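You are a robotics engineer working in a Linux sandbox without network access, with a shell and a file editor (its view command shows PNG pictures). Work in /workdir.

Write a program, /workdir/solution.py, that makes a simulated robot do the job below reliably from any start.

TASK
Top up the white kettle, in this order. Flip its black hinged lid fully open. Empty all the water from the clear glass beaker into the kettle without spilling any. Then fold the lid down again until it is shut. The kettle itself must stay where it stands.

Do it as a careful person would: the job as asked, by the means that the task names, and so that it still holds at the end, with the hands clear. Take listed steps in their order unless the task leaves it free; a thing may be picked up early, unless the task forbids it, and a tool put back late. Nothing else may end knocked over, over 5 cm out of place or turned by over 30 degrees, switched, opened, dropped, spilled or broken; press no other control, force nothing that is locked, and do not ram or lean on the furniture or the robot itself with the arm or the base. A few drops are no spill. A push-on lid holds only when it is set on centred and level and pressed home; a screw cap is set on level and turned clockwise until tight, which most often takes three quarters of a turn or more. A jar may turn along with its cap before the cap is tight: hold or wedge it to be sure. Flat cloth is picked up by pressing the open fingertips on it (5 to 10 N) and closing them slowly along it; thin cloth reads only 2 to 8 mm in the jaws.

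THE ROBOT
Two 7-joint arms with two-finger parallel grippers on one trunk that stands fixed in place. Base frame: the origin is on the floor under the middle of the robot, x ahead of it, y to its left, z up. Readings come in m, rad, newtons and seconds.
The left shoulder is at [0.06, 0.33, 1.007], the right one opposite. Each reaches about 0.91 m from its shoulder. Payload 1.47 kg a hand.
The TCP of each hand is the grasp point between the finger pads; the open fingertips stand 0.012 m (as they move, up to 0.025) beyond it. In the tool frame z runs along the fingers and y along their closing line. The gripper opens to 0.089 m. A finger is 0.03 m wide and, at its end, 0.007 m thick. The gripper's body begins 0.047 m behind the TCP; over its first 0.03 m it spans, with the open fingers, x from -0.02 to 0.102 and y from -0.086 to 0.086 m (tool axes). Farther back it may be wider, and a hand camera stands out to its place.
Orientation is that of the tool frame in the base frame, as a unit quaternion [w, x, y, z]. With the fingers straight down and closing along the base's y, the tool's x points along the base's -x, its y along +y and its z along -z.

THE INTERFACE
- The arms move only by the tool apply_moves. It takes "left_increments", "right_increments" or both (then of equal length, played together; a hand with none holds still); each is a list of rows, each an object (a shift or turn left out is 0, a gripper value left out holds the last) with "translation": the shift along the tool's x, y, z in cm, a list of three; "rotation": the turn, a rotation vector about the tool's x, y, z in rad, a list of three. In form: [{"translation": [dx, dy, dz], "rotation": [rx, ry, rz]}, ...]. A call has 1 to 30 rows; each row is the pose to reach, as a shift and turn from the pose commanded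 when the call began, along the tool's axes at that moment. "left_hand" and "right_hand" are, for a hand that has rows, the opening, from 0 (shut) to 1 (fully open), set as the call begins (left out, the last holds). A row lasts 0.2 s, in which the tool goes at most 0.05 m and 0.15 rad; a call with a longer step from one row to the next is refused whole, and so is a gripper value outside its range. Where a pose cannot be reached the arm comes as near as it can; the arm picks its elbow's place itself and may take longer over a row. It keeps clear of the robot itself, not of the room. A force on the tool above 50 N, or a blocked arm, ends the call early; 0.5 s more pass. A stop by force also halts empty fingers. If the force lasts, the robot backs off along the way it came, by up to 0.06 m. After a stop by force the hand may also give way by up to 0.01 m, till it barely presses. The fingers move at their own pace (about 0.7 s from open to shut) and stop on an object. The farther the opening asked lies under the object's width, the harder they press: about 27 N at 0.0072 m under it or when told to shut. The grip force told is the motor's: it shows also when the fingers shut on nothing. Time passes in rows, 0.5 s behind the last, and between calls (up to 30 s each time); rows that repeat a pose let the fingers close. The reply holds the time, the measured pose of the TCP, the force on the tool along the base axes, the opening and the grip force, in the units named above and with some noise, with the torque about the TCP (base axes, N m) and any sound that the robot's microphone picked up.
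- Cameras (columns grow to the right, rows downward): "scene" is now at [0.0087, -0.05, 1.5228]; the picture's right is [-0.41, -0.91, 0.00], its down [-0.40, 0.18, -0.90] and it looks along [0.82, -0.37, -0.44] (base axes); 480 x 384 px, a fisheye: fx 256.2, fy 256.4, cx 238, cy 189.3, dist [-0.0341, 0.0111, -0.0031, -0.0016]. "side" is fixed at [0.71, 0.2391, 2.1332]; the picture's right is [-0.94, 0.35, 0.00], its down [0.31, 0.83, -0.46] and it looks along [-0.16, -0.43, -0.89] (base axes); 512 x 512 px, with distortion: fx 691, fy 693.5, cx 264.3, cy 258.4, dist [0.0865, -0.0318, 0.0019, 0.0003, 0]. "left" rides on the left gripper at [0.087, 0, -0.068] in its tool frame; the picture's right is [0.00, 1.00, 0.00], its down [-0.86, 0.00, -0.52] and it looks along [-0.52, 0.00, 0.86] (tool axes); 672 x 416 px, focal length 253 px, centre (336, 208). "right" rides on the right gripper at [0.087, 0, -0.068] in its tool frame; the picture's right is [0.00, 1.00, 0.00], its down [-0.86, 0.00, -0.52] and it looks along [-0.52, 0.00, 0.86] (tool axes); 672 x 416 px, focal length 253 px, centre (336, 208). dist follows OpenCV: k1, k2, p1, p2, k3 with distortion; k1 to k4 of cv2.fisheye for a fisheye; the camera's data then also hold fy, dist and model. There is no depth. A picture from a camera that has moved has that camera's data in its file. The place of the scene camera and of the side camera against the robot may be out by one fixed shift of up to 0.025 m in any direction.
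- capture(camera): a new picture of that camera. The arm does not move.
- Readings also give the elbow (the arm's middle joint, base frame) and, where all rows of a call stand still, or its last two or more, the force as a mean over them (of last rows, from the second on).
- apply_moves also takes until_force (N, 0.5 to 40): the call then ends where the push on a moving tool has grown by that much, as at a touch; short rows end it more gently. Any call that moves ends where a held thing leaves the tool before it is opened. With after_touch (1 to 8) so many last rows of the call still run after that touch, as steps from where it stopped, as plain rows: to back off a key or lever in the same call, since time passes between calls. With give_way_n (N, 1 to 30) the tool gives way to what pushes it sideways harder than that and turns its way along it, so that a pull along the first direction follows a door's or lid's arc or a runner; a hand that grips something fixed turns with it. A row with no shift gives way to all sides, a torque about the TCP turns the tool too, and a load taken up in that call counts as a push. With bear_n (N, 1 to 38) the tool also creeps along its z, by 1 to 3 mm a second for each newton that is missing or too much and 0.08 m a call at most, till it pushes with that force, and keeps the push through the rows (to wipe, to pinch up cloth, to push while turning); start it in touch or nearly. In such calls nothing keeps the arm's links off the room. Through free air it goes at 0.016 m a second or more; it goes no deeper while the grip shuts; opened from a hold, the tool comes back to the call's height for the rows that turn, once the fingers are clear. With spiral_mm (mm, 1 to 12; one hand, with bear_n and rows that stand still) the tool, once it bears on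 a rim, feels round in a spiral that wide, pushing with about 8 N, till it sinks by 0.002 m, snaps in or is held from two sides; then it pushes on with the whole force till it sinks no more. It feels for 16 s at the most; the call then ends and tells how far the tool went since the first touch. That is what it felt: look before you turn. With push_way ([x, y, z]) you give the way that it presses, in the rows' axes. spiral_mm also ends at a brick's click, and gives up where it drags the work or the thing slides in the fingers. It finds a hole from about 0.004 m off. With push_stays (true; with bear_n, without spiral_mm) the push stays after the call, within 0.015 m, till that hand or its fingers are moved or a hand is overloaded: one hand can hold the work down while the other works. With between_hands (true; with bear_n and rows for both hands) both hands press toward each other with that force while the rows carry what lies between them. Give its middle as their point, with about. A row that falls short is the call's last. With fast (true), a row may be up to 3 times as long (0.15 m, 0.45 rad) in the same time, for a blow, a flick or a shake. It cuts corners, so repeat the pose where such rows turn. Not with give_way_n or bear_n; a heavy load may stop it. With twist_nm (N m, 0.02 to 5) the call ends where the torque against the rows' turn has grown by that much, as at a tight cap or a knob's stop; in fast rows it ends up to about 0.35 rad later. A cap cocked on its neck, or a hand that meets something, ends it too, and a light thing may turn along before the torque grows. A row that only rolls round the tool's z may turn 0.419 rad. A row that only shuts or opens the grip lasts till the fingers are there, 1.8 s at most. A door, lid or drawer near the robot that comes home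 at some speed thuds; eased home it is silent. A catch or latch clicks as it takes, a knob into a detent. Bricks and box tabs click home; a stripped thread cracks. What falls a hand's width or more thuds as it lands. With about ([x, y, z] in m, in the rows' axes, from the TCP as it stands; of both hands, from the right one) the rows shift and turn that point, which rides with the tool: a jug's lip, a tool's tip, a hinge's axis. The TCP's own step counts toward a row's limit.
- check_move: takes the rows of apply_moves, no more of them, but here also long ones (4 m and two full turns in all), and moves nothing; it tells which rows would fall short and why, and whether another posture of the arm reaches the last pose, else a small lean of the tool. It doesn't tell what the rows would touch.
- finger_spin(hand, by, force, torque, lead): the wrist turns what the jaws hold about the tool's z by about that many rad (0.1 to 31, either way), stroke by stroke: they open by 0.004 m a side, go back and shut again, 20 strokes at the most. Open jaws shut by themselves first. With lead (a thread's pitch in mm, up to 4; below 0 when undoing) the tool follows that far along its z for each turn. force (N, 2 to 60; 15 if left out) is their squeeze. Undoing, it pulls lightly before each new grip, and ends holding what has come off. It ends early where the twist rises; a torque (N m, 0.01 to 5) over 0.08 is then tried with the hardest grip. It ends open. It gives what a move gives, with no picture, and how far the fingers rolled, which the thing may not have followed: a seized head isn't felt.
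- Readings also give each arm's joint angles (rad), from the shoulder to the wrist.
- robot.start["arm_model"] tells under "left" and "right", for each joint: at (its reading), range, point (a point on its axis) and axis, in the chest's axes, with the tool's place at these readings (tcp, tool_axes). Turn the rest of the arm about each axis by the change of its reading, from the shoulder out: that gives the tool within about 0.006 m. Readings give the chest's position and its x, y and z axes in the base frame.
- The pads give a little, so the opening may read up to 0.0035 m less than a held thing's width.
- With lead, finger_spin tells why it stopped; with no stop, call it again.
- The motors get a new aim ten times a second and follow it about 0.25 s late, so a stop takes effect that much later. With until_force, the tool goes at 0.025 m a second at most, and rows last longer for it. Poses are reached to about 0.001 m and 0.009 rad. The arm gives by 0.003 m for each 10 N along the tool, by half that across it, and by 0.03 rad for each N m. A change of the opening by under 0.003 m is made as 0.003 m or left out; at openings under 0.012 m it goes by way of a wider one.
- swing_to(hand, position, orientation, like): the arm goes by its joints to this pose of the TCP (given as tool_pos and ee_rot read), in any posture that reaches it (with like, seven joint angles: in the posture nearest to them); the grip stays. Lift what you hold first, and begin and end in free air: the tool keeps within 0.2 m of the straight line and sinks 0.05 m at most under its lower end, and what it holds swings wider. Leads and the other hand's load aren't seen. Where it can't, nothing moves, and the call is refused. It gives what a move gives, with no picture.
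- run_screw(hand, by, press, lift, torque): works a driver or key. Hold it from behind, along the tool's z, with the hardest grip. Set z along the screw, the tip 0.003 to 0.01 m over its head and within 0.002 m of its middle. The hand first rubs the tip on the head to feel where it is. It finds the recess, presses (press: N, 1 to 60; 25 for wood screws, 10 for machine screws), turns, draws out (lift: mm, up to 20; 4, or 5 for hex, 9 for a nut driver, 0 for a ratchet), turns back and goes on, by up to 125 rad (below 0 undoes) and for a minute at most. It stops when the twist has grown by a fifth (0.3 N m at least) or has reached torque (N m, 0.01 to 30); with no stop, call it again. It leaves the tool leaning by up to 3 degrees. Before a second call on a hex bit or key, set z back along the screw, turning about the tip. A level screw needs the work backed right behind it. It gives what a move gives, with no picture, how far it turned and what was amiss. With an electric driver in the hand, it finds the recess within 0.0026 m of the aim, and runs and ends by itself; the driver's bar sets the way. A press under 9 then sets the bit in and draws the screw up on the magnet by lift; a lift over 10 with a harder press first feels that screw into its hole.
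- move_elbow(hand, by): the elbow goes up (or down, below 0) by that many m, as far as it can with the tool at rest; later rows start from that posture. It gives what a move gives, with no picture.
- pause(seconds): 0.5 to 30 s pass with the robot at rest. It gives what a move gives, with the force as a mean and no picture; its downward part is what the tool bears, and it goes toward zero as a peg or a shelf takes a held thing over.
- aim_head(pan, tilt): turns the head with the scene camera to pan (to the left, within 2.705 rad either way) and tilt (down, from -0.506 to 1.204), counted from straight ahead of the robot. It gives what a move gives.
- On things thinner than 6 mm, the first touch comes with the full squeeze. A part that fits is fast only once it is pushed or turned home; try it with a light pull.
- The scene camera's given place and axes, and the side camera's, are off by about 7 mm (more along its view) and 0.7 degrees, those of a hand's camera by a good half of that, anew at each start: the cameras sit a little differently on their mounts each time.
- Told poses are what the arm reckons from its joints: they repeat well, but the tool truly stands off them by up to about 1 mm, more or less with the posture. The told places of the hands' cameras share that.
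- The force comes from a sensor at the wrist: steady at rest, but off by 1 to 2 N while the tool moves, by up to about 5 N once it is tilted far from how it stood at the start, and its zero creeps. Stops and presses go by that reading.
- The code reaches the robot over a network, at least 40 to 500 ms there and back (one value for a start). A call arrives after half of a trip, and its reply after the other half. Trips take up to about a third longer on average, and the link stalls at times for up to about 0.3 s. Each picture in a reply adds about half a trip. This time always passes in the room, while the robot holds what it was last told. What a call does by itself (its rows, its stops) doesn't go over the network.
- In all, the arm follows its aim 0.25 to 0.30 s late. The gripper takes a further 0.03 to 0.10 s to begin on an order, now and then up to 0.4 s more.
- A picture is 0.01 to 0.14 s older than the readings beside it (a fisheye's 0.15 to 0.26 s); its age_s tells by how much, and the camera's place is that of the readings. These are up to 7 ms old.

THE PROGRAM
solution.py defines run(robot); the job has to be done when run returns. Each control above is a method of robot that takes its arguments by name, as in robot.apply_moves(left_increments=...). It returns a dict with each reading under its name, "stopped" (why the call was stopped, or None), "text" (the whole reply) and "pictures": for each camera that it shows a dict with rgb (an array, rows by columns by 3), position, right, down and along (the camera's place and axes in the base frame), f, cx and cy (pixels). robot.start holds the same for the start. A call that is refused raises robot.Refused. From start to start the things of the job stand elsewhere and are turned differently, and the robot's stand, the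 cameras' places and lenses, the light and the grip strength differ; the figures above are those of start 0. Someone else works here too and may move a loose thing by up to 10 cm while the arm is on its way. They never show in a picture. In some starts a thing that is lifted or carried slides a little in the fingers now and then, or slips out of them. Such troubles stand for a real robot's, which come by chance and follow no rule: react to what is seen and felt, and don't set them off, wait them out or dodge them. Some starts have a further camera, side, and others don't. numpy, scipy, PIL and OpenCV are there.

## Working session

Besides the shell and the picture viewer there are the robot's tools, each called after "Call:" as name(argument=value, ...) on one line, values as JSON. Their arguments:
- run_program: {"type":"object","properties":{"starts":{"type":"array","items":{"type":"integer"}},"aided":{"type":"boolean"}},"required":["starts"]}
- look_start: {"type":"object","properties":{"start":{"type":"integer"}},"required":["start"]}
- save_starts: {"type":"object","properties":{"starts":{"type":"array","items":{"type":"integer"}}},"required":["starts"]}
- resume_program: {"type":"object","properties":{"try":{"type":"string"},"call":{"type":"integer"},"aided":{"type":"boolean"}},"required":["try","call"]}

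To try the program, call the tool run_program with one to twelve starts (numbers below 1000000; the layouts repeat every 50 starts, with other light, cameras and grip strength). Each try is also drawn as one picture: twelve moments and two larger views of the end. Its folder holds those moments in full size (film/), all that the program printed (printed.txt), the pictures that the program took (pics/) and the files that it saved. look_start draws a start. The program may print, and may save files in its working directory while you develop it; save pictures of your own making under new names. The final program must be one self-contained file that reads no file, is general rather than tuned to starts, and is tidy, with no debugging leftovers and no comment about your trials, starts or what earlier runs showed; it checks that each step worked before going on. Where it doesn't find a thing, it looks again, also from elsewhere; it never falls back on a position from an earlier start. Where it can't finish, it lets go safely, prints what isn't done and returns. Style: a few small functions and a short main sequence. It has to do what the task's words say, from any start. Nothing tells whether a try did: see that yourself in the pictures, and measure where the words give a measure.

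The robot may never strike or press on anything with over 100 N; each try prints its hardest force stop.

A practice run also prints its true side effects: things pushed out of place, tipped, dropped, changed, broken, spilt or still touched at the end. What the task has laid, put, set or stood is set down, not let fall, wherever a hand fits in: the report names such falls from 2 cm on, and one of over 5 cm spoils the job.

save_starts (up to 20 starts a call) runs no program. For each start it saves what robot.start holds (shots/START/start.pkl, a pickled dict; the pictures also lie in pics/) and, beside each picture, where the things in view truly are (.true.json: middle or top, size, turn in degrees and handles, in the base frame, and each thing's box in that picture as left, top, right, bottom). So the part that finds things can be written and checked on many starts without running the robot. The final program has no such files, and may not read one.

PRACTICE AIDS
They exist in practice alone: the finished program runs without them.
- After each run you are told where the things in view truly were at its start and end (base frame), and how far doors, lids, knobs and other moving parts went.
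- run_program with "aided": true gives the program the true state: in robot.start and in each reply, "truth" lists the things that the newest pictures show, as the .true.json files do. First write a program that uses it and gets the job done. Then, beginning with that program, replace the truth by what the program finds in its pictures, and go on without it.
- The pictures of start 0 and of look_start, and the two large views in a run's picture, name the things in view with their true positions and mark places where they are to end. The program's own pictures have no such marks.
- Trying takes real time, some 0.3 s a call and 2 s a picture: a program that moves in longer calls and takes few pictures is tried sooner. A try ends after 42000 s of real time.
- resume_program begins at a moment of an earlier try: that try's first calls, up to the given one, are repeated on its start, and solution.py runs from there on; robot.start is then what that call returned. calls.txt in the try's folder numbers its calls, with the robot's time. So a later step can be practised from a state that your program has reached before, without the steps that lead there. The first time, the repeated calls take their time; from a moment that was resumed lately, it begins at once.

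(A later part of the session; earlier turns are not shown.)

Call:
run_program(starts=[68,72,77,78,80,83,67,70,86,58])

```text
start 68: the program ran to its end; ended at 277 s after 165 calls; force stops 0; side effects: none; picture: runs/036_start68/film.png
truly, at the start (base frame, m): kettle lid middle [0.601, -0.037, 1.099], turned to -0.0 degrees (shut 0.0, open 82.0); glass beaker middle [0.633, -0.362, 0.946], turned -122.0 degrees; kettle middle [0.577, -0.052, 0.998], turned -148.0 degrees
truly, at the end (base frame, m): kettle lid middle [0.595, -0.037, 1.099], turned to -0.0 degrees (shut 0.0, open 82.0); glass beaker middle [0.633, -0.362, 0.946], turned -122.0 degrees; kettle middle [0.571, -0.052, 0.998], turned -147.0 degrees
truly, parts that move: kettle lid turns from 0 (shut) to 82 (open) degrees: -0 at the start, -0 to 82 on the way, -0 at the end; kettle switch turns from 0 (shut) to 14 (open) degrees: -0 at the start, -0 to -0 on the way, 0 at the end; compounding scale tare key slides from 0 (shut) to 2 (open) mm: -0 at the start, -0 to -0 on the way, -0 at the end; tube crimper front jaw slides from -40 (shut) to 1 (open) mm: -33.2 at the start, -33.2 to -33.2 on the way, -33.2 at the end; tube crimper lever turns from -50 (shut) to 0 (open) degrees: -50 at the start, -50 to -50 on the way, -50 at the end
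  K2 0.39 (0.603 -0.035 -148.2) lid 0.6
  B2 0.50 [ 0.632 -0.361]
find_things True 48s
  plan turn the lid [0.  0.5] [[1.27, 0.92, 0.92, 0.08], 'l']
  K1 0.40 (0.604 -0.037 -148.4) lid 0.8
  K3 0.32 (0.604 -0.036 -148.4) lid 1.1
  strain l 10  went 10: 2 4 6 -1 -2 -2 -1 -0 1 1 2 3 side 1  
  strain l 1.6  went 7: 0.0 1.1 1.1 1.2 0.7 1.2 1.0 0.7 side 2  
  K2 0.49 (0.599 -0.035 -147.7) lid 79.7
open_lid True 119s
  B2 0.49 [ 0.632 -0.361]
  plan pour [42.7  6.4] [[-0.54, 0.46, -1.05, -0.04, -1.21, 0.14, -0.01, -0.03, -0.03, 0.12], 'r']
  B1 0.48 [ 0.633 -0.362]
  slid [ 0. -0.  1.] 
  slid [-0. -1.  1.] 
  slid [-0. -0. -0.] 
Poured about 100 ml.
  beaker after 0.80 N
  B1 0.51 [ 0.632 -0.362]
empty_beaker True 212s
  K2 0.49 (0.599 -0.035 -147.7) lid 79.8
  plan turn the lid [0.  0.3] [[1.09, 0.83, 0.83, 0.19], 'l']
  K1 0.39 (0.596 -0.040 -148.2) lid 76.9
  K3 0.38 (0.598 -0.035 -147.2) lid 79.4
  strain l 37 click went 5: 3 5 6 7 7 side 1  
  K2 0.39 (0.597 -0.035 -147.7) lid 0.2
shut_lid True 274s
clear_hands True 277s
All steps are through.

start 72: the program ran to its end; ended at 402 s after 233 calls; force stops 0; side effects: none; picture: runs/036_start72/film.png
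truly, at the start (base frame, m): kettle lid middle [0.649, 0.154, 1.099], turned to -0.0 degrees (shut 0.0, open 82.0); glass beaker middle [0.734, -0.224, 0.946], turned -29.0 degrees; kettle middle [0.65, 0.126, 0.998], turned -87.0 degrees
truly, at the end (base frame, m): kettle lid middle [0.648, 0.152, 1.099], turned to -0.0 degrees (shut 0.0, open 82.0); glass beaker middle [0.735, -0.224, 0.946], turned -29.0 degrees; kettle middle [0.649, 0.124, 0.998], turned -86.0 degrees
truly, parts that move: kettle lid turns from 0 (shut) to 82 (open) degrees: -0 at the start, -0 to 82 on the way, -0 at the end; kettle switch turns from 0 (shut) to 14 (open) degrees: -0 at the start, -0 to -0 on the way, 0 at the end; compounding scale tare key slides from 0 (shut) to 2 (open) mm: -0 at the start, -0 to -0 on the way, -0 at the end; tube crimper front jaw slides from -40 (shut) to 1 (open) mm: -33.2 at the start, -33.2 to -33.2 on the way, -33.2 at the end
  K2 0.38 (0.648 0.157 -86.7) lid 0.2
  B2 0.49 [ 0.735 -0.224]
find_things True 60s
  plan turn the lid [0.  0.3] [[1.3, 0.59, 0.59, 0.31], 'l']
  K1 0.35 (0.649 0.157 -86.7) lid 1.0
  K3 0.35 (0.649 0.157 -86.7) lid 0.5
  strain l 10  went 2: 0 2 3 5 7 9 9 11 side 3  
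  plan hold the kettle down [ 0.  71.8] [[0.43, 0.43, 0.43, 0.05], [-0.02, 0.71, 0.06], 'l', 'r']
  strain r 20  went 0: 2 4 6 7 9 10 12 13 15 17 19 20 side 4  
  strain l 37  went 13: 2 8 13 -1 2 2 2 side 2  [ 0.  1.  2.  9.  9. 11. 13.]
  plan turn the lid [0.  0.3] [[1.19, 0.68, 0.68, 0.28], 'l']
  K1 0.37 (0.650 0.157 -87.3) lid 3.5
  K3 0.34 (0.649 0.157 -86.9) lid 0.0
  strain l 37  went 11: 2 4 4 4 4 4 side 1  
  strain l 1.6  went 3: 0.6 1.5 0.1 1.7 side 2  
  K2 0.32 (0.648 0.156 -85.6) lid 80.4
open_lid True 234s
  B2 0.49 [ 0.735 -0.224]
  plan pour [8.8 6. ] [[0.47, 0.35, -0.5, 0.02, -1.1, 0.12, -0.01, -0.13, -0.08, 0.09], 'r']
  B1 0.47 [ 0.734 -0.224]
  slid [-1.  0. -1.] 
  slid [-1. -0. -0.] 
  slid [-1.  0. -0.] 
Poured about 110 ml.
  beaker after 0.50 N
  B1 0.48 [ 0.735 -0.224]
empty_beaker True 335s
  K2 0.32 (0.648 0.156 -85.5) lid 80.2
  plan turn the lid [0.  0.1] [[1.29, 0.49, 0.49, 0.32], 'l']
  K1 0.33 (0.650 0.154 -86.3) lid 79.8
  K3 0.30 (0.649 0.156 -85.6) lid 81.7
  strain l 37 click went 5: 3 5 7 8 10 12 13 12 side 2  
  K2 0.39 (0.648 0.155 -85.9) lid 0.3
shut_lid True 399s
clear_hands True 402s
All steps are through.

start 77: the program ran to its end; ended at 318 s after 166 calls; force stops 0; side effects: none; picture: runs/036_start77/film.png
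truly, at the start (base frame, m): kettle lid middle [0.594, 0.177, 1.099], turned to -0.0 degrees (shut 0.0, open 82.0); glass beaker middle [0.688, -0.388, 0.946], turned 27.0 degrees; kettle middle [0.582, 0.152, 0.998], turned -114.0 degrees
truly, at the end (base frame, m): kettle lid middle [0.596, 0.179, 1.099], turned to -0.0 degrees (shut 0.0, open 82.0); glass beaker middle [0.689, -0.387, 0.946], turned 28.0 degrees; kettle middle [0.585, 0.153, 0.998], turned -113.0 degrees
truly, parts that move: kettle lid turns from 0 (shut) to 82 (open) degrees: -0 at the start, -0 to 82 on the way, -0 at the end; kettle switch turns from 0 (shut) to 14 (open) degrees: -0 at the start, -0 to -0 on the way, 0 at the end; tube crimper front jaw slides from -40 (shut) to 1 (open) mm: -33.2 at the start, -33.2 to -33.2 on the way, -33.2 at the end; compounding scale tare key slides from 0 (shut) to 2 (open) mm: -0 at the start, -0 to -0 on the way, -0 at the end; tube crimper lever turns from -50 (shut) to 0 (open) degrees: -50 at the start, -50 to -50 on the way, -50 at the end
  K2 0.34 (0.596 0.181 -114.2) lid 1.4
  B2 0.44 [ 0.687 -0.386]
find_things True 65s
  plan turn the lid [0.  0.4] [[0.93, 0.8, 0.8, 0.09], 'l']
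  K1 0.39 (0.596 0.180 -114.5) lid 1.1
  K3 0.34 (0.596 0.181 -114.3) lid 1.0
  strain l 10  went 10: -0 3 5 6 7 0 1 3 3 2 3 side 3  
  strain l 1.6  went 3: 0.0 0.7 0.8 2.1 side 2  
  K2 0.36 (0.596 0.182 -113.6) lid 80.6
open_lid True 134s
  B2 0.46 [ 0.687 -0.385]
  plan pour [50.   6.7] [[-0.26, 0.48, -0.71, -0.21, -1.42, 0.14, -0.01, -0.09, -0.04, 0.12], 'r']
  B1 0.45 [ 0.688 -0.387]
  slid [ 1. -0. -0.] 
  slid [ 1. -0. -0.] 
  slid [ 1.  0. -1.] 
Poured about 120 ml.
  beaker after 1.00 N
  B1 0.47 [ 0.689 -0.386]
empty_beaker True 247s
  K2 0.36 (0.596 0.182 -113.7) lid 80.5
  plan turn the lid [0. 1.] [[1.23, 0.77, 0.77, 0.29], 'l']
  K1 0.40 (0.596 0.180 -113.7) lid 81.5
  K3 0.34 (0.596 0.182 -113.3) lid 80.7
  strain l 37 click went 7: 2 2 4 6 8 8 9 side 2  
  K2 0.35 (0.598 0.184 -112.5) lid 1.3
shut_lid True 315s
clear_hands True 318s
All steps are through.

start 78: the program ran to its end; ended at 298 s after 164 calls; force stops 0; side effects: none; picture: runs/036_start78/film.png
truly, at the start (base frame, m): kettle lid middle [0.599, 0.365, 1.099], turned to -0.0 degrees (shut 0.0, open 82.0); glass beaker middle [0.567, -0.178, 0.946], turned -108.0 degrees; kettle middle [0.608, 0.339, 0.998], turned -69.0 degrees
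truly, at the end (base frame, m): kettle lid middle [0.6, 0.359, 1.099], turned to -0.0 degrees (shut 0.0, open 82.0); glass beaker middle [0.566, -0.177, 0.946], turned -109.0 degrees; kettle middle [0.61, 0.333, 0.998], turned -68.0 degrees
truly, parts that move: kettle lid turns from 0 (shut) to 82 (open) degrees: -0 at the start, -0 to 82 on the way, -0 at the end; kettle switch turns from 0 (shut) to 14 (open) degrees: -0 at the start, -0 to -0 on the way, 0 at the end; capsule caps slides from 0 (shut) to 6 (open) mm: 0 at the start, 0 to 0 on the way, 0 at the end
  K2 0.38 (0.597 0.367 -69.2) lid 0.6
  B2 0.47 [ 0.565 -0.18 ]
find_things True 58s
  plan turn the lid [0. 4.] [[1.18, 0.48, 0.48, 0.08], 'l']
  K1 0.35 (0.598 0.367 -69.3) lid 0.2
  K3 0.37 (0.597 0.368 -69.2) lid 0.4
  strain l 10  went 11: 3 4 4 5 8 2 side 3  
  strain l 1.6  went 6: -0.4 1.0 0.9 0.0 0.9 0.6 1.4 1.7 side 3  
  K2 0.33 (0.598 0.362 -67.9) lid 82.4
open_lid True 122s
  B2 0.46 [ 0.565 -0.18 ]
  plan pour [ 2.8 21.4] [[-0.3, 0.52, -1.54, -0.31, -0.79, 0.02, -0.01, -0.14, 0.03, 0.1], 'l']
  B1 0.49 [ 0.567 -0.18 ]
  slid [-3.  0. -0.] 
  slid [-3.  0. -0.] 
  slid [-3.  0. -1.] 
Poured about 100 ml.
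  beaker after 0.80 N
  B1 0.50 [ 0.566 -0.18 ]
empty_beaker True 235s
  K2 0.32 (0.598 0.362 -67.8) lid 80.9
  plan turn the lid [0.  2.6] [[1.01, 0.67, 0.67, 0.48], 'l']
  K1 0.35 (0.601 0.358 -68.4) lid 76.5
  K3 0.29 (0.598 0.362 -67.5) lid 81.4
  strain l 37 click went 5: 4 7 7 9 11 11 11 side 3  
  K2 0.37 (0.599 0.362 -68.2) lid 1.1
shut_lid True 294s
clear_hands True 298s
All steps are through.

start 80: the program ran to its end; ended at 380 s after 220 calls; force stops 0; side effects: none; picture: runs/036_start80/film.png
truly, at the start (base frame, m): kettle lid middle [0.648, -0.008, 1.099], turned to -0.0 degrees (shut 0.0, open 82.0); glass beaker middle [0.663, -0.38, 0.946], turned 170.0 degrees; kettle middle [0.62, -0.007, 0.998], turned 178.0 degrees
truly, at the end (base frame, m): kettle lid middle [0.648, -0.007, 1.099], turned to -0.0 degrees (shut 0.0, open 82.0); glass beaker middle [0.664, -0.381, 0.946], turned 163.0 degrees; kettle middle [0.621, -0.006, 0.998], turned 179.0 degrees
truly, parts that move: kettle lid turns from 0 (shut) to 82 (open) degrees: -0 at the start, -0 to 82 on the way, -0 at the end; kettle switch turns from 0 (shut) to 14 (open) degrees: -0 at the start, -0 to -0 on the way, 0 at the end; compounding scale tare key slides from 0 (shut) to 2 (open) mm: -0 at the start, -0 to -0 on the way, -0 at the end; tube crimper front jaw slides from -40 (shut) to 1 (open) mm: -33.2 at the start, -33.2 to -33.2 on the way, -33.2 at the end; tube crimper lever turns from -50 (shut) to 0 (open) degrees: -50 at the start, -50 to -50 on the way, -50 at the end
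  K2 0.42 (0.650 -0.008 177.9) lid 1.0
  B2 0.49 [ 0.663 -0.379]
find_things True 51s
  plan turn the lid [0.1 0.1] [[3.37, 1.06, 1.19, 0.59], 'r']
  K1 0.25 (0.652 -0.007 178.2) lid 0.0
  K3 0.34 (0.651 -0.007 178.0) lid 0.1
  strain r 10  went 1: 1 2 3 4 6 7 11 side 3  
  plan hold the kettle down [1.1 0.8] [[-1.52, 0.15, 0.12, 0.09], [0.01, 0.73, 0.2], 'r', 'l']
  strain l 20  went 0: 3 5 6 8 10 12 14 16 18 20 22 side 4  
  strain r 37  went 13: 3 7 9 12 13 1 side 2  [ 0.  0.  1.  2.  2. 13.]
  plan turn the lid [0.1 0. ] [[3.37, 1.1, 1.19, 0.26], 'r']
  K1 0.24 (0.652 -0.006 178.6) lid 3.4
  K3 0.30 (0.651 -0.007 178.1) lid 0.3
  strain r 37  went 10: 2 2 1 1 1 side 1  
  strain r 1.6  went 4: 0.6 1.0 1.0 2.0 side 1  
  K2 0.50 (0.652 -0.006 179.4) lid 79.3
open_lid True 221s
  B2 0.49 [ 0.662 -0.379]
  plan pour [36.7  5.5] [[-0.23, 0.44, 1.08, 0.29, 0.91, 0.13, -0.01, 0.0, -0.02, 0.05], 'r']
  B1 0.45 [ 0.663 -0.38 ]
  slid [ 1. -0.  1.] 
  slid [ 2.  0. -0.] 
  slid [ 3. -0. -2.] 
Poured about 100 ml.
  beaker after 1.00 N
  B1 0.49 [ 0.664 -0.38 ]
empty_beaker True 316s
  K2 0.49 (0.652 -0.006 179.4) lid 79.4
  plan turn the lid [0.1 0. ] [[-1.49, 0.38, 0.38, 0.34], 'r']
  K1 0.35 (0.651 -0.006 -179.7) lid 80.0
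  K3 0.43 (0.652 -0.006 179.7) lid 79.4
  strain r 37 click went 4: 5 7 9 12 12 13 side 4  
  K2 0.42 (0.651 -0.006 179.4) lid 0.9
shut_lid True 377s
clear_hands True 380s
All steps are through.

start 83: the program ran to its end; ended at 401 s after 235 calls; force stops 0; side effects: none; picture: runs/036_start83/film.png
truly, at the start (base frame, m): kettle lid middle [0.673, 0.25, 1.099], turned to -0.0 degrees (shut 0.0, open 82.0); glass beaker middle [0.668, -0.223, 0.946], turned 68.0 degrees; kettle middle [0.699, 0.26, 0.998], turned 23.0 degrees
truly, at the end (base frame, m): kettle lid middle [0.676, 0.252, 1.099], turned to -0.0 degrees (shut 0.0, open 82.0); glass beaker middle [0.664, -0.218, 0.946], turned 61.0 degrees; kettle middle [0.702, 0.261, 0.998], turned 21.0 degrees
truly, parts that move: kettle lid turns from 0 (shut) to 82 (open) degrees: -0 at the start, -0 to 82 on the way, -0 at the end; kettle switch turns from 0 (shut) to 14 (open) degrees: -0 at the start, -0 to -0 on the way, 0 at the end; capsule press lever turns from -50 (shut) to 0 (open) degrees: -50 at the start, -50 to -50 on the way, -50 at the end; capsule caps slides from 0 (shut) to 6 (open) mm: 0 at the start, 0 to 0 on the way, 0 at the end; capsule press plate slides from -100 (shut) to 2 (open) mm: -96 at the start, -96 to -96 on the way, -96 at the end; compounding scale tare key slides from 0 (shut) to 2 (open) mm: -0 at the start, -0 to -0 on the way, -0 at the end
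  K2 0.35 (0.672 0.248 22.5) lid 3.5
  B2 0.49 [ 0.669 -0.224]
find_things True 58s
  plan turn the lid [ 2.1 90.9] [[-1.38, 0.09, 0.07, 0.41], 'l']
  K1 0.16 (0.671 0.249 23.5) lid 1.8
  K3 0.28 (0.672 0.249 22.6) lid 2.0
  strain l 10  went 2: 1 2 2 4 8 11 side 3  
  plan hold the kettle down [45.7  1.1] [[0.35, 0.35, 0.34, 0.45], [-1.21, 0.26, 0.6], 'r', 'l']
  strain l 20  went 1: 3 6 8 11 13 16 17 19 21 side 1  
  strain r 37  went 25: 1 3 4 5 6 8 9 11 11 13 14 15 0 side 2  [ 0.  0.  1.  1.  2.  2.  3.  3.  4.  4.  5.  6. 25.]
  plan turn the lid [ 2.1 91.2] [[-1.38, 0.08, 0.07, 0.41], 'l']
  K1 0.15 (0.671 0.248 21.2) lid 4.6
  K3 0.28 (0.671 0.248 22.4) lid 4.5
  strain l 37  went 9: 2 3 3 3 3 side 2  
  strain l 1.6  went 5: 0.6 0.7 0.7 0.6 0.9 1.5 2.3 side 2  
  K2 0.23 (0.673 0.250 21.7) lid 80.7
open_lid True 225s
  B2 0.49 [ 0.669 -0.223]
  plan pour [2.3 3.9] [[-0.0, 0.48, 0.92, 0.19, 0.74, 0.02, -0.01, -0.13, -0.09, 0.01], 'l']
  B1 0.48 [ 0.671 -0.224]
  slid [-3. -0.  1.] 
  slid [-5.  0. -6.] 
  slid [-5.  0. -7.] 
Poured about 70 ml.
  beaker after 1.20 N
  B1 0.49 [ 0.666 -0.218]
empty_beaker True 340s
  K2 0.23 (0.673 0.250 21.4) lid 80.9
  plan turn the lid [ 1.6 77.2] [[-1.5, 0.07, 0.05, 0.19], 'l']
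  K1 0.21 (0.675 0.249 22.2) lid 78.9
  K3 0.21 (0.674 0.250 21.5) lid 80.4
  strain l 37 click went 3: 8 9 12 13 12 side 1  
  K2 0.34 (0.674 0.250 20.8) lid 3.5
shut_lid True 398s
clear_hands True 401s
All steps are through.

start 67: the program ran to its end; ended at 275 s after 155 calls; force stops 0; side effects: none; picture: runs/036_start67/film.png
truly, at the start (base frame, m): kettle lid middle [0.152, 0.638, 1.099], turned to -0.0 degrees (shut 0.0, open 82.0); glass beaker middle [0.511, 0.419, 0.946], turned 60.0 degrees; kettle middle [0.157, 0.611, 0.998], turned -78.0 degrees; kettle switch middle [0.068, 0.566, 0.922], turned to -0.0 degrees (shut 0.0, open 14.0)
truly, at the end (base frame, m): kettle lid middle [0.152, 0.639, 1.099], turned to -0.0 degrees (shut 0.0, open 82.0); glass beaker middle [0.51, 0.419, 0.946], turned 60.0 degrees; kettle middle [0.158, 0.611, 0.998], turned -78.0 degrees
truly, parts that move: kettle lid turns from 0 (shut) to 82 (open) degrees: -0 at the start, -0 to 82 on the way, -0 at the end; kettle switch turns from 0 (shut) to 14 (open) degrees: -0 at the start, -0 to -0 on the way, 0 at the end; compounding scale tare key slides from 0 (shut) to 2 (open) mm: -0 at the start, -0 to -0 on the way, -0 at the end; capsule caps slides from 0 (shut) to 6 (open) mm: 0 at the start, 0 to 0 on the way, 0 at the end
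  K2 0.43 (0.151 0.642 -78.1) lid 0.3
  B2 0.51 [0.51  0.418]
find_things True 51s
  plan turn the lid [ 0.  60.1] [[0.37, 1.08, 1.08, 0.54], 'l']
  K1 0.33 (0.151 0.641 -77.8) lid 0.0
  K3 0.39 (0.151 0.641 -77.9) lid 0.0
  strain l 10  went 10: 3 6 7 0 1 1 1 1 1 1 side 2  
  strain l 1.6  went 2: 1.0 0.9 1.9 side 1  
  K2 0.49 (0.152 0.642 -78.6) lid 79.1
open_lid True 115s
  B2 0.51 [0.51  0.418]
  plan pour [  3.7 118.1] [[0.85, 0.45, -1.87, 0.24, 0.37, 0.05, -0.01, 0.01, -0.02, 0.12], 'l']
  B1 0.40 [0.511 0.419]
  slid [-0. -0.  1.] 
  slid [-0.  1. -1.] 
  slid [-0.  0. -0.] 
Poured about 110 ml.
  beaker after 0.90 N
  B1 0.43 [0.511 0.42 ]
empty_beaker True 214s
  K2 0.49 (0.152 0.642 -78.7) lid 79.1
  plan turn the lid [ 0.  83.1] [[0.51, 0.53, 0.53, 0.48], 'l']
  K1 0.41 (0.153 0.639 -78.9) lid 79.2
  K3 0.43 (0.152 0.642 -78.6) lid 78.6
  strain l 37 click went 4: 4 8 11 11 side 7  
  K2 0.43 (0.151 0.642 -78.5) lid 0.9
shut_lid True 273s
clear_hands True 275s
All steps are through.

start 70: the program ran to its end; ended at 299 s after 158 calls; force stops 0; side effects: none; picture: runs/036_start70/film.png
truly, at the start (base frame, m): kettle lid middle [0.717, 0.231, 1.099], turned to -0.0 degrees (shut 0.0, open 82.0); glass beaker middle [0.563, -0.206, 0.946], turned 159.0 degrees; kettle middle [0.69, 0.239, 0.998], turned 163.0 degrees
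truly, at the end (base frame, m): kettle lid middle [0.719, 0.231, 1.099], turned to -0.0 degrees (shut 0.0, open 82.0); glass beaker middle [0.564, -0.206, 0.946], turned 160.0 degrees; kettle middle [0.693, 0.24, 0.998], turned 162.0 degrees
truly, parts that move: kettle lid turns from 0 (shut) to 82 (open) degrees: -0 at the start, -0 to 82 on the way, -0 at the end; kettle switch turns from 0 (shut) to 14 (open) degrees: -0 at the start, -0 to -0 on the way, 0 at the end; capsule press lever turns from -50 (shut) to 0 (open) degrees: -50 at the start, -50 to -50 on the way, -50 at the end; capsule press plate slides from -100 (shut) to 2 (open) mm: -96 at the start, -96 to -96 on the way, -96 at the end; compounding scale tare key slides from 0 (shut) to 2 (open) mm: -0 at the start, -0 to -0 on the way, -0 at the end
  K2 0.34 (0.720 0.231 162.8) lid 3.2
  B2 0.51 [ 0.562 -0.207]
find_things True 64s
  plan turn the lid [0.1 2.7] [[3.51, 1.08, 1.25, 0.21], 'l']
  K1 0.43 (0.722 0.231 162.6) lid 1.4
  K3 0.34 (0.721 0.231 162.7) lid 1.8
  strain l 10  went 13: 1 2 3 4 7 -1 side 3  
  strain l 1.6  went 3: 0.8 1.2 4.0 side 1  
  K2 0.39 (0.722 0.230 162.3) lid 79.5
open_lid True 124s
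  B2 0.50 [ 0.562 -0.207]
  plan pour [ 6.5 15.7] [[-0.37, 0.38, 0.77, -0.24, 0.81, 0.14, -0.01, -0.05, -0.08, 0.02], 'l']
  B1 0.48 [ 0.565 -0.207]
  slid [-2. -0. -0.] 
  slid [-2. -0.  1.] 
  slid [-2. -0.  1.] 
Poured about 40 ml.
  beaker after 0.90 N
  B1 0.48 [ 0.566 -0.207]
empty_beaker True 235s
  K2 0.39 (0.722 0.231 162.3) lid 79.7
  plan turn the lid [0.1 3.6] [[3.48, 1.09, 1.23, 0.26], 'l']
  K1 0.36 (0.721 0.233 162.6) lid 81.7
  K3 0.35 (0.722 0.230 161.8) lid 79.7
  strain l 37 click went 3: 1 3 5 7 7 side 4  
  K2 0.33 (0.723 0.231 162.5) lid 3.0
shut_lid True 296s
clear_hands True 299s
All steps are through.

start 86: the program ran to its end; ended at 360 s after 219 calls; force stops 0; side effects: none; picture: runs/036_start86/film.png
truly, at the start (base frame, m): kettle lid middle [0.629, -0.106, 1.099], turned to -0.0 degrees (shut 0.0, open 82.0); glass beaker middle [0.588, -0.324, 0.946], turned -180.0 degrees; kettle middle [0.656, -0.113, 0.998], turned -14.0 degrees
truly, at the end (base frame, m): kettle lid middle [0.629, -0.109, 1.099], turned to -0.0 degrees (shut 0.0, open 82.0); glass beaker middle [0.589, -0.324, 0.946], turned -180.0 degrees; kettle middle [0.656, -0.115, 0.998], turned -12.0 degrees
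truly, parts that move: kettle lid turns from 0 (shut) to 82 (open) degrees: -0 at the start, -0 to 82 on the way, -0 at the end; kettle switch turns from 0 (shut) to 14 (open) degrees: -0 at the start, -0 to -0 on the way, 0 at the end; compounding scale tare key slides from 0 (shut) to 2 (open) mm: -0 at the start, -0 to -0 on the way, -0 at the end; tube crimper front jaw slides from -40 (shut) to 1 (open) mm: -33.2 at the start, -33.2 to -33.2 on the way, -33.2 at the end; tube crimper lever turns from -50 (shut) to 0 (open) degrees: -50 at the start, -50 to -50 on the way, -50 at the end
  K2 0.42 (0.625 -0.106 -13.9) lid 0.4
  B2 0.51 [ 0.588 -0.324]
find_things True 50s
  plan turn the lid [31.5  1. ] [[1.31, 0.16, 0.16, 0.41], 'r']
  K1 0.29 (0.625 -0.107 -14.5) lid 0.8
  K3 0.36 (0.625 -0.107 -13.9) lid 0.3
  strain r 10  went 2: 1 1 3 7 11 side 3  
  plan hold the kettle down [0.7 4.8] [[-0.04, 0.7, 0.7, 0.44], [1.14, 0.46, 0.57], 'l', 'r']
  strain r 20  went 0: 4 6 9 11 13 16 18 21 side 2  
  strain l 37  went 22: 2 4 6 7 9 10 12 13 15 16 0 side 2  [ 0.  1.  1.  1.  2.  3.  3.  3.  5.  5. 22.]
  plan turn the lid [31.6  0.7] [[1.65, 0.18, 0.18, 0.14], 'r']
  K1 0.22 (0.625 -0.108 -11.9) lid 4.2
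  K3 0.32 (0.625 -0.107 -13.4) lid 2.1
  strain r 37  went 10: 4 4 4 4 3 side 2  
  strain r 1.6  went 2: 0.4 1.5 1.8 side 2  
  K2 0.34 (0.625 -0.109 -12.4) lid 80.8
open_lid True 210s
  B2 0.51 [ 0.588 -0.325]
  plan pour [2.7 2.3] [[0.49, 0.61, 0.13, 0.46, 0.65, 0.02, -0.01, -0.05, -0.03, 0.08], 'r']
  B1 0.49 [ 0.588 -0.324]
  slid [-0. -0. -0.] 
  slid [-0. -0. -0.] 
  slid [-0. -0. -1.] 
Poured about 90 ml.
  beaker after 0.40 N
  B1 0.51 [ 0.589 -0.325]
empty_beaker True 299s
  K2 0.33 (0.625 -0.109 -12.1) lid 80.8
  plan turn the lid [22.3  0.8] [[1.5, 0.17, 0.15, 0.25], 'r']
  K1 0.30 (0.627 -0.109 -13.3) lid 79.9
  K3 0.30 (0.625 -0.109 -12.8) lid 80.6
  strain r 37 click went 4: 4 6 9 10 13 14 14 side 1  
  K2 0.42 (0.625 -0.109 -12.2) lid 0.0
shut_lid True 357s
clear_hands True 360s
All steps are through.

start 58: the program ran to its end; ended at 303 s after 159 calls; force stops 0; side effects: none; picture: runs/036_start58/film.png
truly, at the start (base frame, m): kettle lid middle [0.613, -0.014, 1.099], turned to -0.0 degrees (shut 0.0, open 82.0); glass beaker middle [0.69, -0.216, 0.946], turned 2.0 degrees; kettle middle [0.606, 0.014, 0.998], turned 105.0 degrees
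truly, at the end (base frame, m): kettle lid middle [0.614, -0.016, 1.099], turned to -0.0 degrees (shut 0.0, open 82.0); glass beaker middle [0.69, -0.217, 0.946], turned 1.0 degrees; kettle middle [0.607, 0.011, 0.998], turned 105.0 degrees
truly, parts that move: kettle lid turns from 0 (shut) to 82 (open) degrees: -0 at the start, -0 to 82 on the way, -0 at the end; kettle switch turns from 0 (shut) to 14 (open) degrees: -0 at the start, -0 to -0 on the way, 0 at the end; compounding scale tare key slides from 0 (shut) to 2 (open) mm: -0 at the start, -0 to -0 on the way, -0 at the end; tube crimper front jaw slides from -40 (shut) to 1 (open) mm: -33.2 at the start, -33.2 to -33.2 on the way, -33.2 at the end
  K2 0.38 (0.614 -0.019 104.6) lid 1.7
  B2 0.47 [ 0.69  -0.218]
find_things True 60s
  plan turn the lid [0. 0.] [[-1.34, 0.61, 0.61, 0.5], 'r']
  K1 0.36 (0.614 -0.018 104.7) lid 1.3
  K3 0.37 (0.614 -0.019 104.6) lid 1.4
  strain r 10  went 9: -0 2 4 6 8 9 -2 -2 -1 0 side 3  
  strain r 1.6  went 4: 0.4 1.0 1.1 1.8 side 1  
  K2 0.29 (0.616 -0.021 104.7) lid 82.9
open_lid True 127s
  B2 0.49 [ 0.689 -0.218]
  plan pour [7.1 4.7] [[0.28, 0.4, 1.06, 0.12, 1.05, 0.11, -0.01, 0.0, -0.0, 0.02], 'r']
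  B1 0.44 [ 0.69  -0.217]
  slid [ 0.  0. -5.] 
  slid [ 1.  0. -5.] 
  slid [ 1. -0. -5.] 
Poured about 90 ml.
  beaker after 1.30 N
  B1 0.46 [ 0.69  -0.218]
empty_beaker True 232s
  K2 0.31 (0.616 -0.021 104.7) lid 82.7
  plan turn the lid [0. 0.] [[-1.35, 0.71, 0.71, 0.33], 'r']
  K1 0.36 (0.615 -0.019 104.3) lid 83.5
  K3 0.32 (0.615 -0.020 104.6) lid 82.6
  strain r 37 click went 8: 2 2 4 5 6 8 9 9 side 3  
  K2 0.38 (0.615 -0.022 104.9) lid 1.3
shut_lid True 300s
clear_hands True 303s
All steps are through.
```

```bash
cd /workdir; wc -l src/*; cat mk.sh; cat src/f_scene.py
```

```text
  215 src/a_geom.py
  201 src/b_arm.py
  153 src/c_plan.py
   88 src/d_see.py
  127 src/e_find.py
   93 src/f_scene.py
  252 src/g_steps.py
 1129 total
#!/bin/bash
cd /workdir; cat src/[a-y]_*.py > solution.py; for f in "$@"; do cat dev/$f.py >> solution.py; done; python -m pyflakes solution.py 2>/dev/null; python -c "import ast;ast.parse(open('solution.py').read())"; wc -l solution.py; date +%T
class Scene:
    """The two arms, and what their cameras have told of the bench."""

    def __init__(self, robot):
        self.arms = [Arm(robot, side) for side in ("left", "right")]
        pan = robot.start["head pan, tilt"][0]
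        self.work = 0.7 * np.array([np.cos(pan), np.sin(pan), 0])
        self.views, self.kettle_views, self.clutter = [], [], []
        self.kettle, self.lid, self.beaker = None, 0.0, None
        self.opened = self.poured = self.latched = False
        self.two_hand_tries = 0

    def obstacles(self):
        """The clutter that an arm could meet at the kettle or the beaker."""
        return [solid for solid in self.clutter
                if min(np.linalg.norm((solid[0] - pose)[:2, 3]) for pose in (self.kettle, self.beaker)) < 0.4]

    def bring(self, arm, toward):
        """Raise one arm toward a pose or a heading, with the other parked out of its way."""
        for other in self.arms:
            if other is not arm:
                other.park()
        arm.go_home(toward)

    def sweep(self, spread):
        """Look over the bench with each hand in turn, at these headings from that of the work."""
        self.views = []
        for arm in self.arms:
            middle, pictures = np.clip(arm.outward * bearing(self.work - arm.shoulder), -0.35, 1.4), []
            for heading in np.unique(np.clip(middle + spread, -0.75, 1.8))[::-1]:
                self.bring(arm, arm.outward * heading)
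                pictures.append(arm.picture())
            arm.camera_offset = camera_offset(pictures, JAW_SPAN)
            self.views += [View(picture, arm.camera_offset, JAW_SPAN) for picture in pictures]

    def look_down(self, target):
        """Two views of the target from above, by the nearer hand."""
        arm = min(self.arms, key=lambda arm: np.linalg.norm(arm.shoulder - target[:3, 3]))
        self.bring(arm, target)
        views = []
        for aside in (-0.5, 0.5):
            with suppress(Failed):
                arm.follow(overlook(arm, target, aside))
            views.append(arm.look())
        self.views = self.views + views
        return views

    def glances(self, last, places, height):
        """Views from above, each with the likeliest pose in them: first of where a thing
        was last seen or seems to be, then of where it seems to be after a wider sweep."""
        for wide in (False, True):
            if wide:
                self.sweep(np.arange(-1.5, 1.6, 0.5))
            for hint in places(self.views) if wide or last is None else [last]:
                views = self.look_down(lifted(hint, BENCH_Z + height))
                yield views, places(views, hint)[0]

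    def find_kettle(self):
        for views, near in self.glances(self.kettle, kettle_places, KETTLE_HEIGHT):
            match, kettle, lid = fit_kettle(views, near)
            if match > 0.15:
                self.kettle, self.kettle_views = kettle, views
                self.lid = 0.0 if lid < LID_DOUBT else LID_OPEN if lid > LID_OPEN - LID_DOUBT else lid
                return
        raise Failed("the kettle is nowhere to be seen")

    def find_beaker(self):
        def places(views, around=None):
            self.clutter = find_clutter(self.views)
            return beaker_places(views, self.clutter + kettle_solids(self.kettle), around)

        for views, near in self.glances(self.beaker, places, BEAKER_HEIGHT):
            match, beaker = fit_beaker(views, near)
            if match > 0.3:
                self.beaker = beaker
                return
        raise Failed("no standing beaker is to be seen")

    def confirm_kettle(self, view):
        """Refine the kettle's pose by a close view, which has to show the knob where it is expected."""
        match, kettle, lid = fit_kettle([view], self.kettle)
        moved = (lid_frame(kettle, lid) - lid_frame(self.kettle, self.lid)) @ (*KNOB, 1)
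        if match < 0.13 or np.linalg.norm(moved) > 0.018:
            raise Failed("the kettle is no longer where it was seen")
        self.kettle = fit_kettle(self.kettle_views + [view], self.kettle)[1]

    def confirm_beaker(self, view):
        match, beaker = fit_beaker([view], self.beaker)
        if match < 0.25:
            raise Failed("the beaker does not stand where it should")
        self.beaker = beaker
```

```bash
cd /workdir; cat src/g_steps.py; cat dev/ba.py
```

```text
# ---------------------------------------------------------------- the lid

def knob_arc(scene, style, start, end):
    """Tool poses that take the lid from one angle to another."""
    angles = np.linspace(start, end, int(abs(end - start) / rad(5)) + 2)[1:]
    return np.array([knob_hold(scene.kettle, style, angle) for angle in angles])


def near_knob(scene, arm, style):
    arm.go_home(scene.kettle)
    arm.follow(legs(knob_route(arm.commanded, scene.kettle, style, scene.lid)[:3], 6))


def take_knob(scene, arm, style):
    arm.jaws(JAWS_ROUND_KNOB)
    arm.follow(knob_route(arm.commanded, scene.kettle, style, scene.lid)[2:], 0.012)
    arm.tare()
    arm.jaws(0.013)
    if not arm.holds_knob():
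        raise Failed("the fingers missed the knob")


def leave_knob(scene, arm, style, angle):
    scene.lid = angle
    back = knob_route(arm.raised(scene.kettle)[1], scene.kettle, style, angle)[2::-1]
    arm.jaws(JAWS_ROUND_KNOB)
    arm.retreat(back)


def grip_lid(scene, end):
    """Take the knob with the arm that can best turn the lid to end. Returns that arm and its style."""
    others = scene.obstacles() + beaker_solids(scene.beaker)
    style, arm = cheapest([(*plan_lid(arm, scene.kettle, scene.lid, end, others), arm) for arm in scene.arms],
                          "turn the lid")
    scene.bring(arm, scene.kettle)
    near_knob(scene, arm, style)
    scene.confirm_kettle(arm.look())
    take_knob(scene, arm, style)
    return arm, style


def pull_free(scene, arm, limit, travel=0.009):
    """Pull at the knob of the lowered lid with up to limit. Returns whether the lid came out of its catch."""
    pull = arm.strain(knob_way(scene.kettle, LID_AJAR), limit, travel)
    if not arm.holds_knob():
        raise Failed("the knob slipped out of the fingers")
    return pull < 6


def lift_lid(scene, limit):
    """Pull the lid up to its stop. Returns False, with the lid let go, if its catch holds against limit."""
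    arm, style = grip_lid(scene, LID_OPEN)
    if scene.lid < LID_FREE and not pull_free(scene, arm, limit):
        arm.steer(knob_hold(scene.kettle, style, scene.lid), 0.004)
        leave_knob(scene, arm, style, scene.lid)
        return False
    arm.steer(knob_arc(scene, style, max(scene.lid, LID_FREE), LID_OPEN - rad(6)))
    arm.tare()
    arm.steer(knob_hold(scene.kettle, style, LID_OPEN - rad(2)))
    way = knob_way(scene.kettle, LID_OPEN)
    arm.strain(way, 1.6, 0.006)
    arm.steer(shift(*-0.002 * way) @ arm.commanded)
    leave_knob(scene, arm, style, LID_OPEN)
    return True


def hold_down(scene, helper, style):
    """Press the shut fingers on top of the kettle's handle. Returns the stops of their way back."""
    scene.bring(helper, scene.kettle)
    helper.jaws(0)
    route = press_route(helper, helper.commanded, scene.kettle, style)
    helper.follow(legs(route[:3], 6))
    helper.tare()
    if not helper.feel(shift(z=-0.015) @ route[3], 3) or helper.strain(DOWN, 20, 0.01) < 15:
        raise Failed("the helping hand found no hold on the handle")
    return route[2::-1]


def undo_catch(scene):
    """Pull the lid out of a stiff catch while the other hand, if it can get there, holds the kettle down."""
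    others = scene.obstacles() + beaker_solids(scene.beaker)
    plans = [(*plan_two_hands(*pair, scene.kettle, others), *pair) for pair in (scene.arms, scene.arms[::-1])]
    scene.two_hand_tries += 1
    if scene.two_hand_tries > 2 or min(plan[0] for plan in plans) > COST_LIMIT:
        return
    style, press_style, arm, helper = cheapest(plans, "hold the kettle down")
    back = hold_down(scene, helper, press_style)
    near_knob(scene, arm, style)
    take_knob(scene, arm, style)
    freed = pull_free(scene, arm, FULL_FORCE, 0.013)
    arm.steer(knob_hold(scene.kettle, style, LID_AJAR + rad(1) if freed else 0), 0.004)
    leave_knob(scene, arm, style, LID_AJAR)
    arm.park()
    helper.retreat(back)
    if not freed:
        raise Failed("the catch does not give")


def lower_lid(scene):
    """Fold the lid down and press it into its catch."""
    arm, style = grip_lid(scene, 0)
    arm.steer(knob_arc(scene, style, scene.lid, LID_AJAR))
    push = arm.strain(-knob_way(scene.kettle, 0), FULL_FORCE, 0.03)
    scene.latched = arm.clicked or push > FULL_FORCE
    arm.steer(knob_hold(scene.kettle, style, 0))
    leave_knob(scene, arm, style, 0.0)


# ---------------------------------------------------------------- the beaker

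class HeldBeaker:
    """The beaker in a hand, with its way to the kettle and back. A grip is the tool's pose in its frame."""

    def __init__(self, scene, arm, pose, grip, style):
        self.scene, self.arm, self.first_grip, self.grip = scene, arm, grip, grip
        self.stops = carry_route(arm, pose, scene.kettle, style)
        tilts = np.linspace(FIRST_TILT, FULL_TILT, 16)
        self.pour = np.array([tipped(arm, scene.kettle, style, tilt) for tilt in tilts])

    def carry(self):
        """Bring it over the kettle's mouth, looking at each stop how it sits in the fingers."""
        for stop in self.stops[1:]:
            self.arm.follow(legs([self.arm.commanded @ np.linalg.inv(self.grip), stop], 6) @ self.grip, 0.02, 0.07)
            view = self.arm.look()
            self.grip = fit_grip(view, self.first_grip, self.grip)
            if not self.arm.holds_beaker() or self.grip[Z, 3] > -0.012:
                raise Failed("the beaker is sliding out of the fingers")
        if mouth_missing(view, self.scene.kettle):
            raise Failed("the kettle's mouth is not under the beaker")

    def tip_out(self):
        """Tip it over, let it drain and come back; twice unless it has got lighter."""
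        arm, path = self.arm, self.pour @ self.grip
        arm.follow(path[0], 0.01)
        full = arm.rest(1)[Z]
        for _ in range(2):
            if not arm.play(path[1:]):
                raise Failed(f"the pour broke off ({arm.reply['stopped'] or 'out of reach'})")
            arm.rest(2.5)
            arm.follow(path[::-1])
            poured = arm.rest(1)[Z] - full
            if poured > 0.25:
                print(f"Poured about {poured * 100:.0f} ml.")
                return
        print("Not confirmed: the beaker was turned over twice, but it did not get lighter.")

    def put_back(self):
        """Unless it is lost, carry it back from wherever it is, set it down by touch and let go."""
        arm, hold = self.arm, self.stops[0] @ self.first_grip
        arm.rest()
        if not arm.holds_beaker():
            return
        path = np.r_[legs(self.stops, 6)[1:], self.pour[1:]] @ self.grip
        nearest = np.linalg.norm(path - arm.commanded, axis=(1, 2)).argmin()
        arm.follow(path[nearest::-1], 0.03, 0.1)
        arm.follow(shift(z=GRIP_DEPTH) @ hold, 0.02)
        if not arm.feel(shift(z=-0.012) @ hold, 2):
            raise Failed("the beaker did not come to stand")
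        arm.jaws(JAW_SPAN)
        back = grasp_route(arm.raised(self.stops[0])[1], arm.commanded)[2::-1]
        arm.follow(back[0], 0.015)
        self.scene.confirm_beaker(arm.look())
        arm.follow(legs(back, 6))


def take_beaker(scene):
    """Grip the beaker with the arm that can best pour from it."""
    settings, arm = cheapest([(*plan_pour(arm, scene.beaker, scene.kettle, scene.obstacles()), arm)
                              for arm in scene.arms], "pour")
    scene.bring(arm, scene.beaker)
    beaker, grip = grasp(arm, scene.beaker, *settings[:2])
    arm.follow(legs(grasp_route(arm.commanded, beaker @ grip)[:3], 6))
    scene.confirm_beaker(arm.look())
    beaker, grip = grasp(arm, scene.beaker, *settings[:2])
    arm.follow(grasp_route(arm.commanded, beaker @ grip)[2:], 0.015)
    arm.jaws(2 * BEAKER_RADIUS - 0.015)
    if not arm.holds_beaker():
        raise Failed("the fingers missed the beaker")
    return HeldBeaker(scene, arm, beaker, grip, settings[2:])


# ---------------------------------------------------------------- the job

def clear_hands(scene):
    for arm in scene.arms:
        arm.park()


def find_things(scene):
    clear_hands(scene)
    scene.sweep(np.array([-0.4, 0, 0.4]))
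    scene.find_kettle()
    scene.find_beaker()


def open_lid(scene):
    if scene.opened and scene.lid == LID_OPEN:
        return
    if not lift_lid(scene, SAFE_PULL):
        undo_catch(scene)
        lift_lid(scene, FULL_FORCE)
    scene.find_kettle()
    scene.opened = scene.lid == LID_OPEN
    if not scene.opened:
        raise Failed(f"the lid stands at only {np.degrees(scene.lid):.0f} degrees")


def empty_beaker(scene):
    if scene.poured:
        return
    open_lid(scene)
    scene.find_beaker()
    beaker = take_beaker(scene)
    try:
        beaker.carry()
        beaker.tip_out()
        scene.poured = True
    finally:
        beaker.put_back()


def shut_lid(scene):
    scene.find_kettle()
    if scene.lid or not scene.latched:
        lower_lid(scene)
        scene.find_kettle()
    if scene.lid or not scene.latched:
        raise Failed("the lid has not clicked shut")


def attempt(scene, step, refused):
    """Do a step. After a failure let go, look at the kettle anew and try again. Returns whether it worked."""
    for retry in range(4):
        try:
            if retry and scene.beaker is not None:
                scene.find_kettle()
            step(scene)
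            return True
        except (Failed, refused) as reason:
            print(f"{step.__name__}: {reason}")
            for arm in scene.arms:
                with suppress(refused):
                    arm.withdraw()
    return False


def run(robot):
    scene = Scene(robot)
    steps = [find_things, open_lid, empty_beaker, shut_lid, clear_hands]
    while steps and attempt(scene, steps[0], robot.Refused):
        steps.pop(0)
    print("Not done: " + ", ".join(step.__name__ for step in steps) if steps else "All steps are through.")
from lib import *
rows=[]
for r in sorted(glob.glob(f'/workdir/runs/{sys.argv[1]}_*')):
    P=pickle.load(open(r+'/pics.pkl','rb')); H=[p for p in P if 0.06<p['opening']<0.075]
    t=H[-1]['time']; b=[p for p in H if p['time']<t-5][-1]
    ims=[cv2.resize(p['rgb'][130:416,170:500,::-1],(320,277)) for p in(b,H[-1])]
    cv2.putText(ims[0],r.split('_')[-1]+' before',(4,16),0,0.55,(0,0,255),2); cv2.putText(ims[1],'after',(4,16),0,0.55,(0,0,255),2)
    rows.append(np.hstack(ims))
if len(rows)%2: rows.append(rows[0]*0)
cv2.imwrite('/workdir/v/ba.png',np.vstack([np.hstack(rows[i:i+2]) for i in range(0,len(rows),2)]))
```

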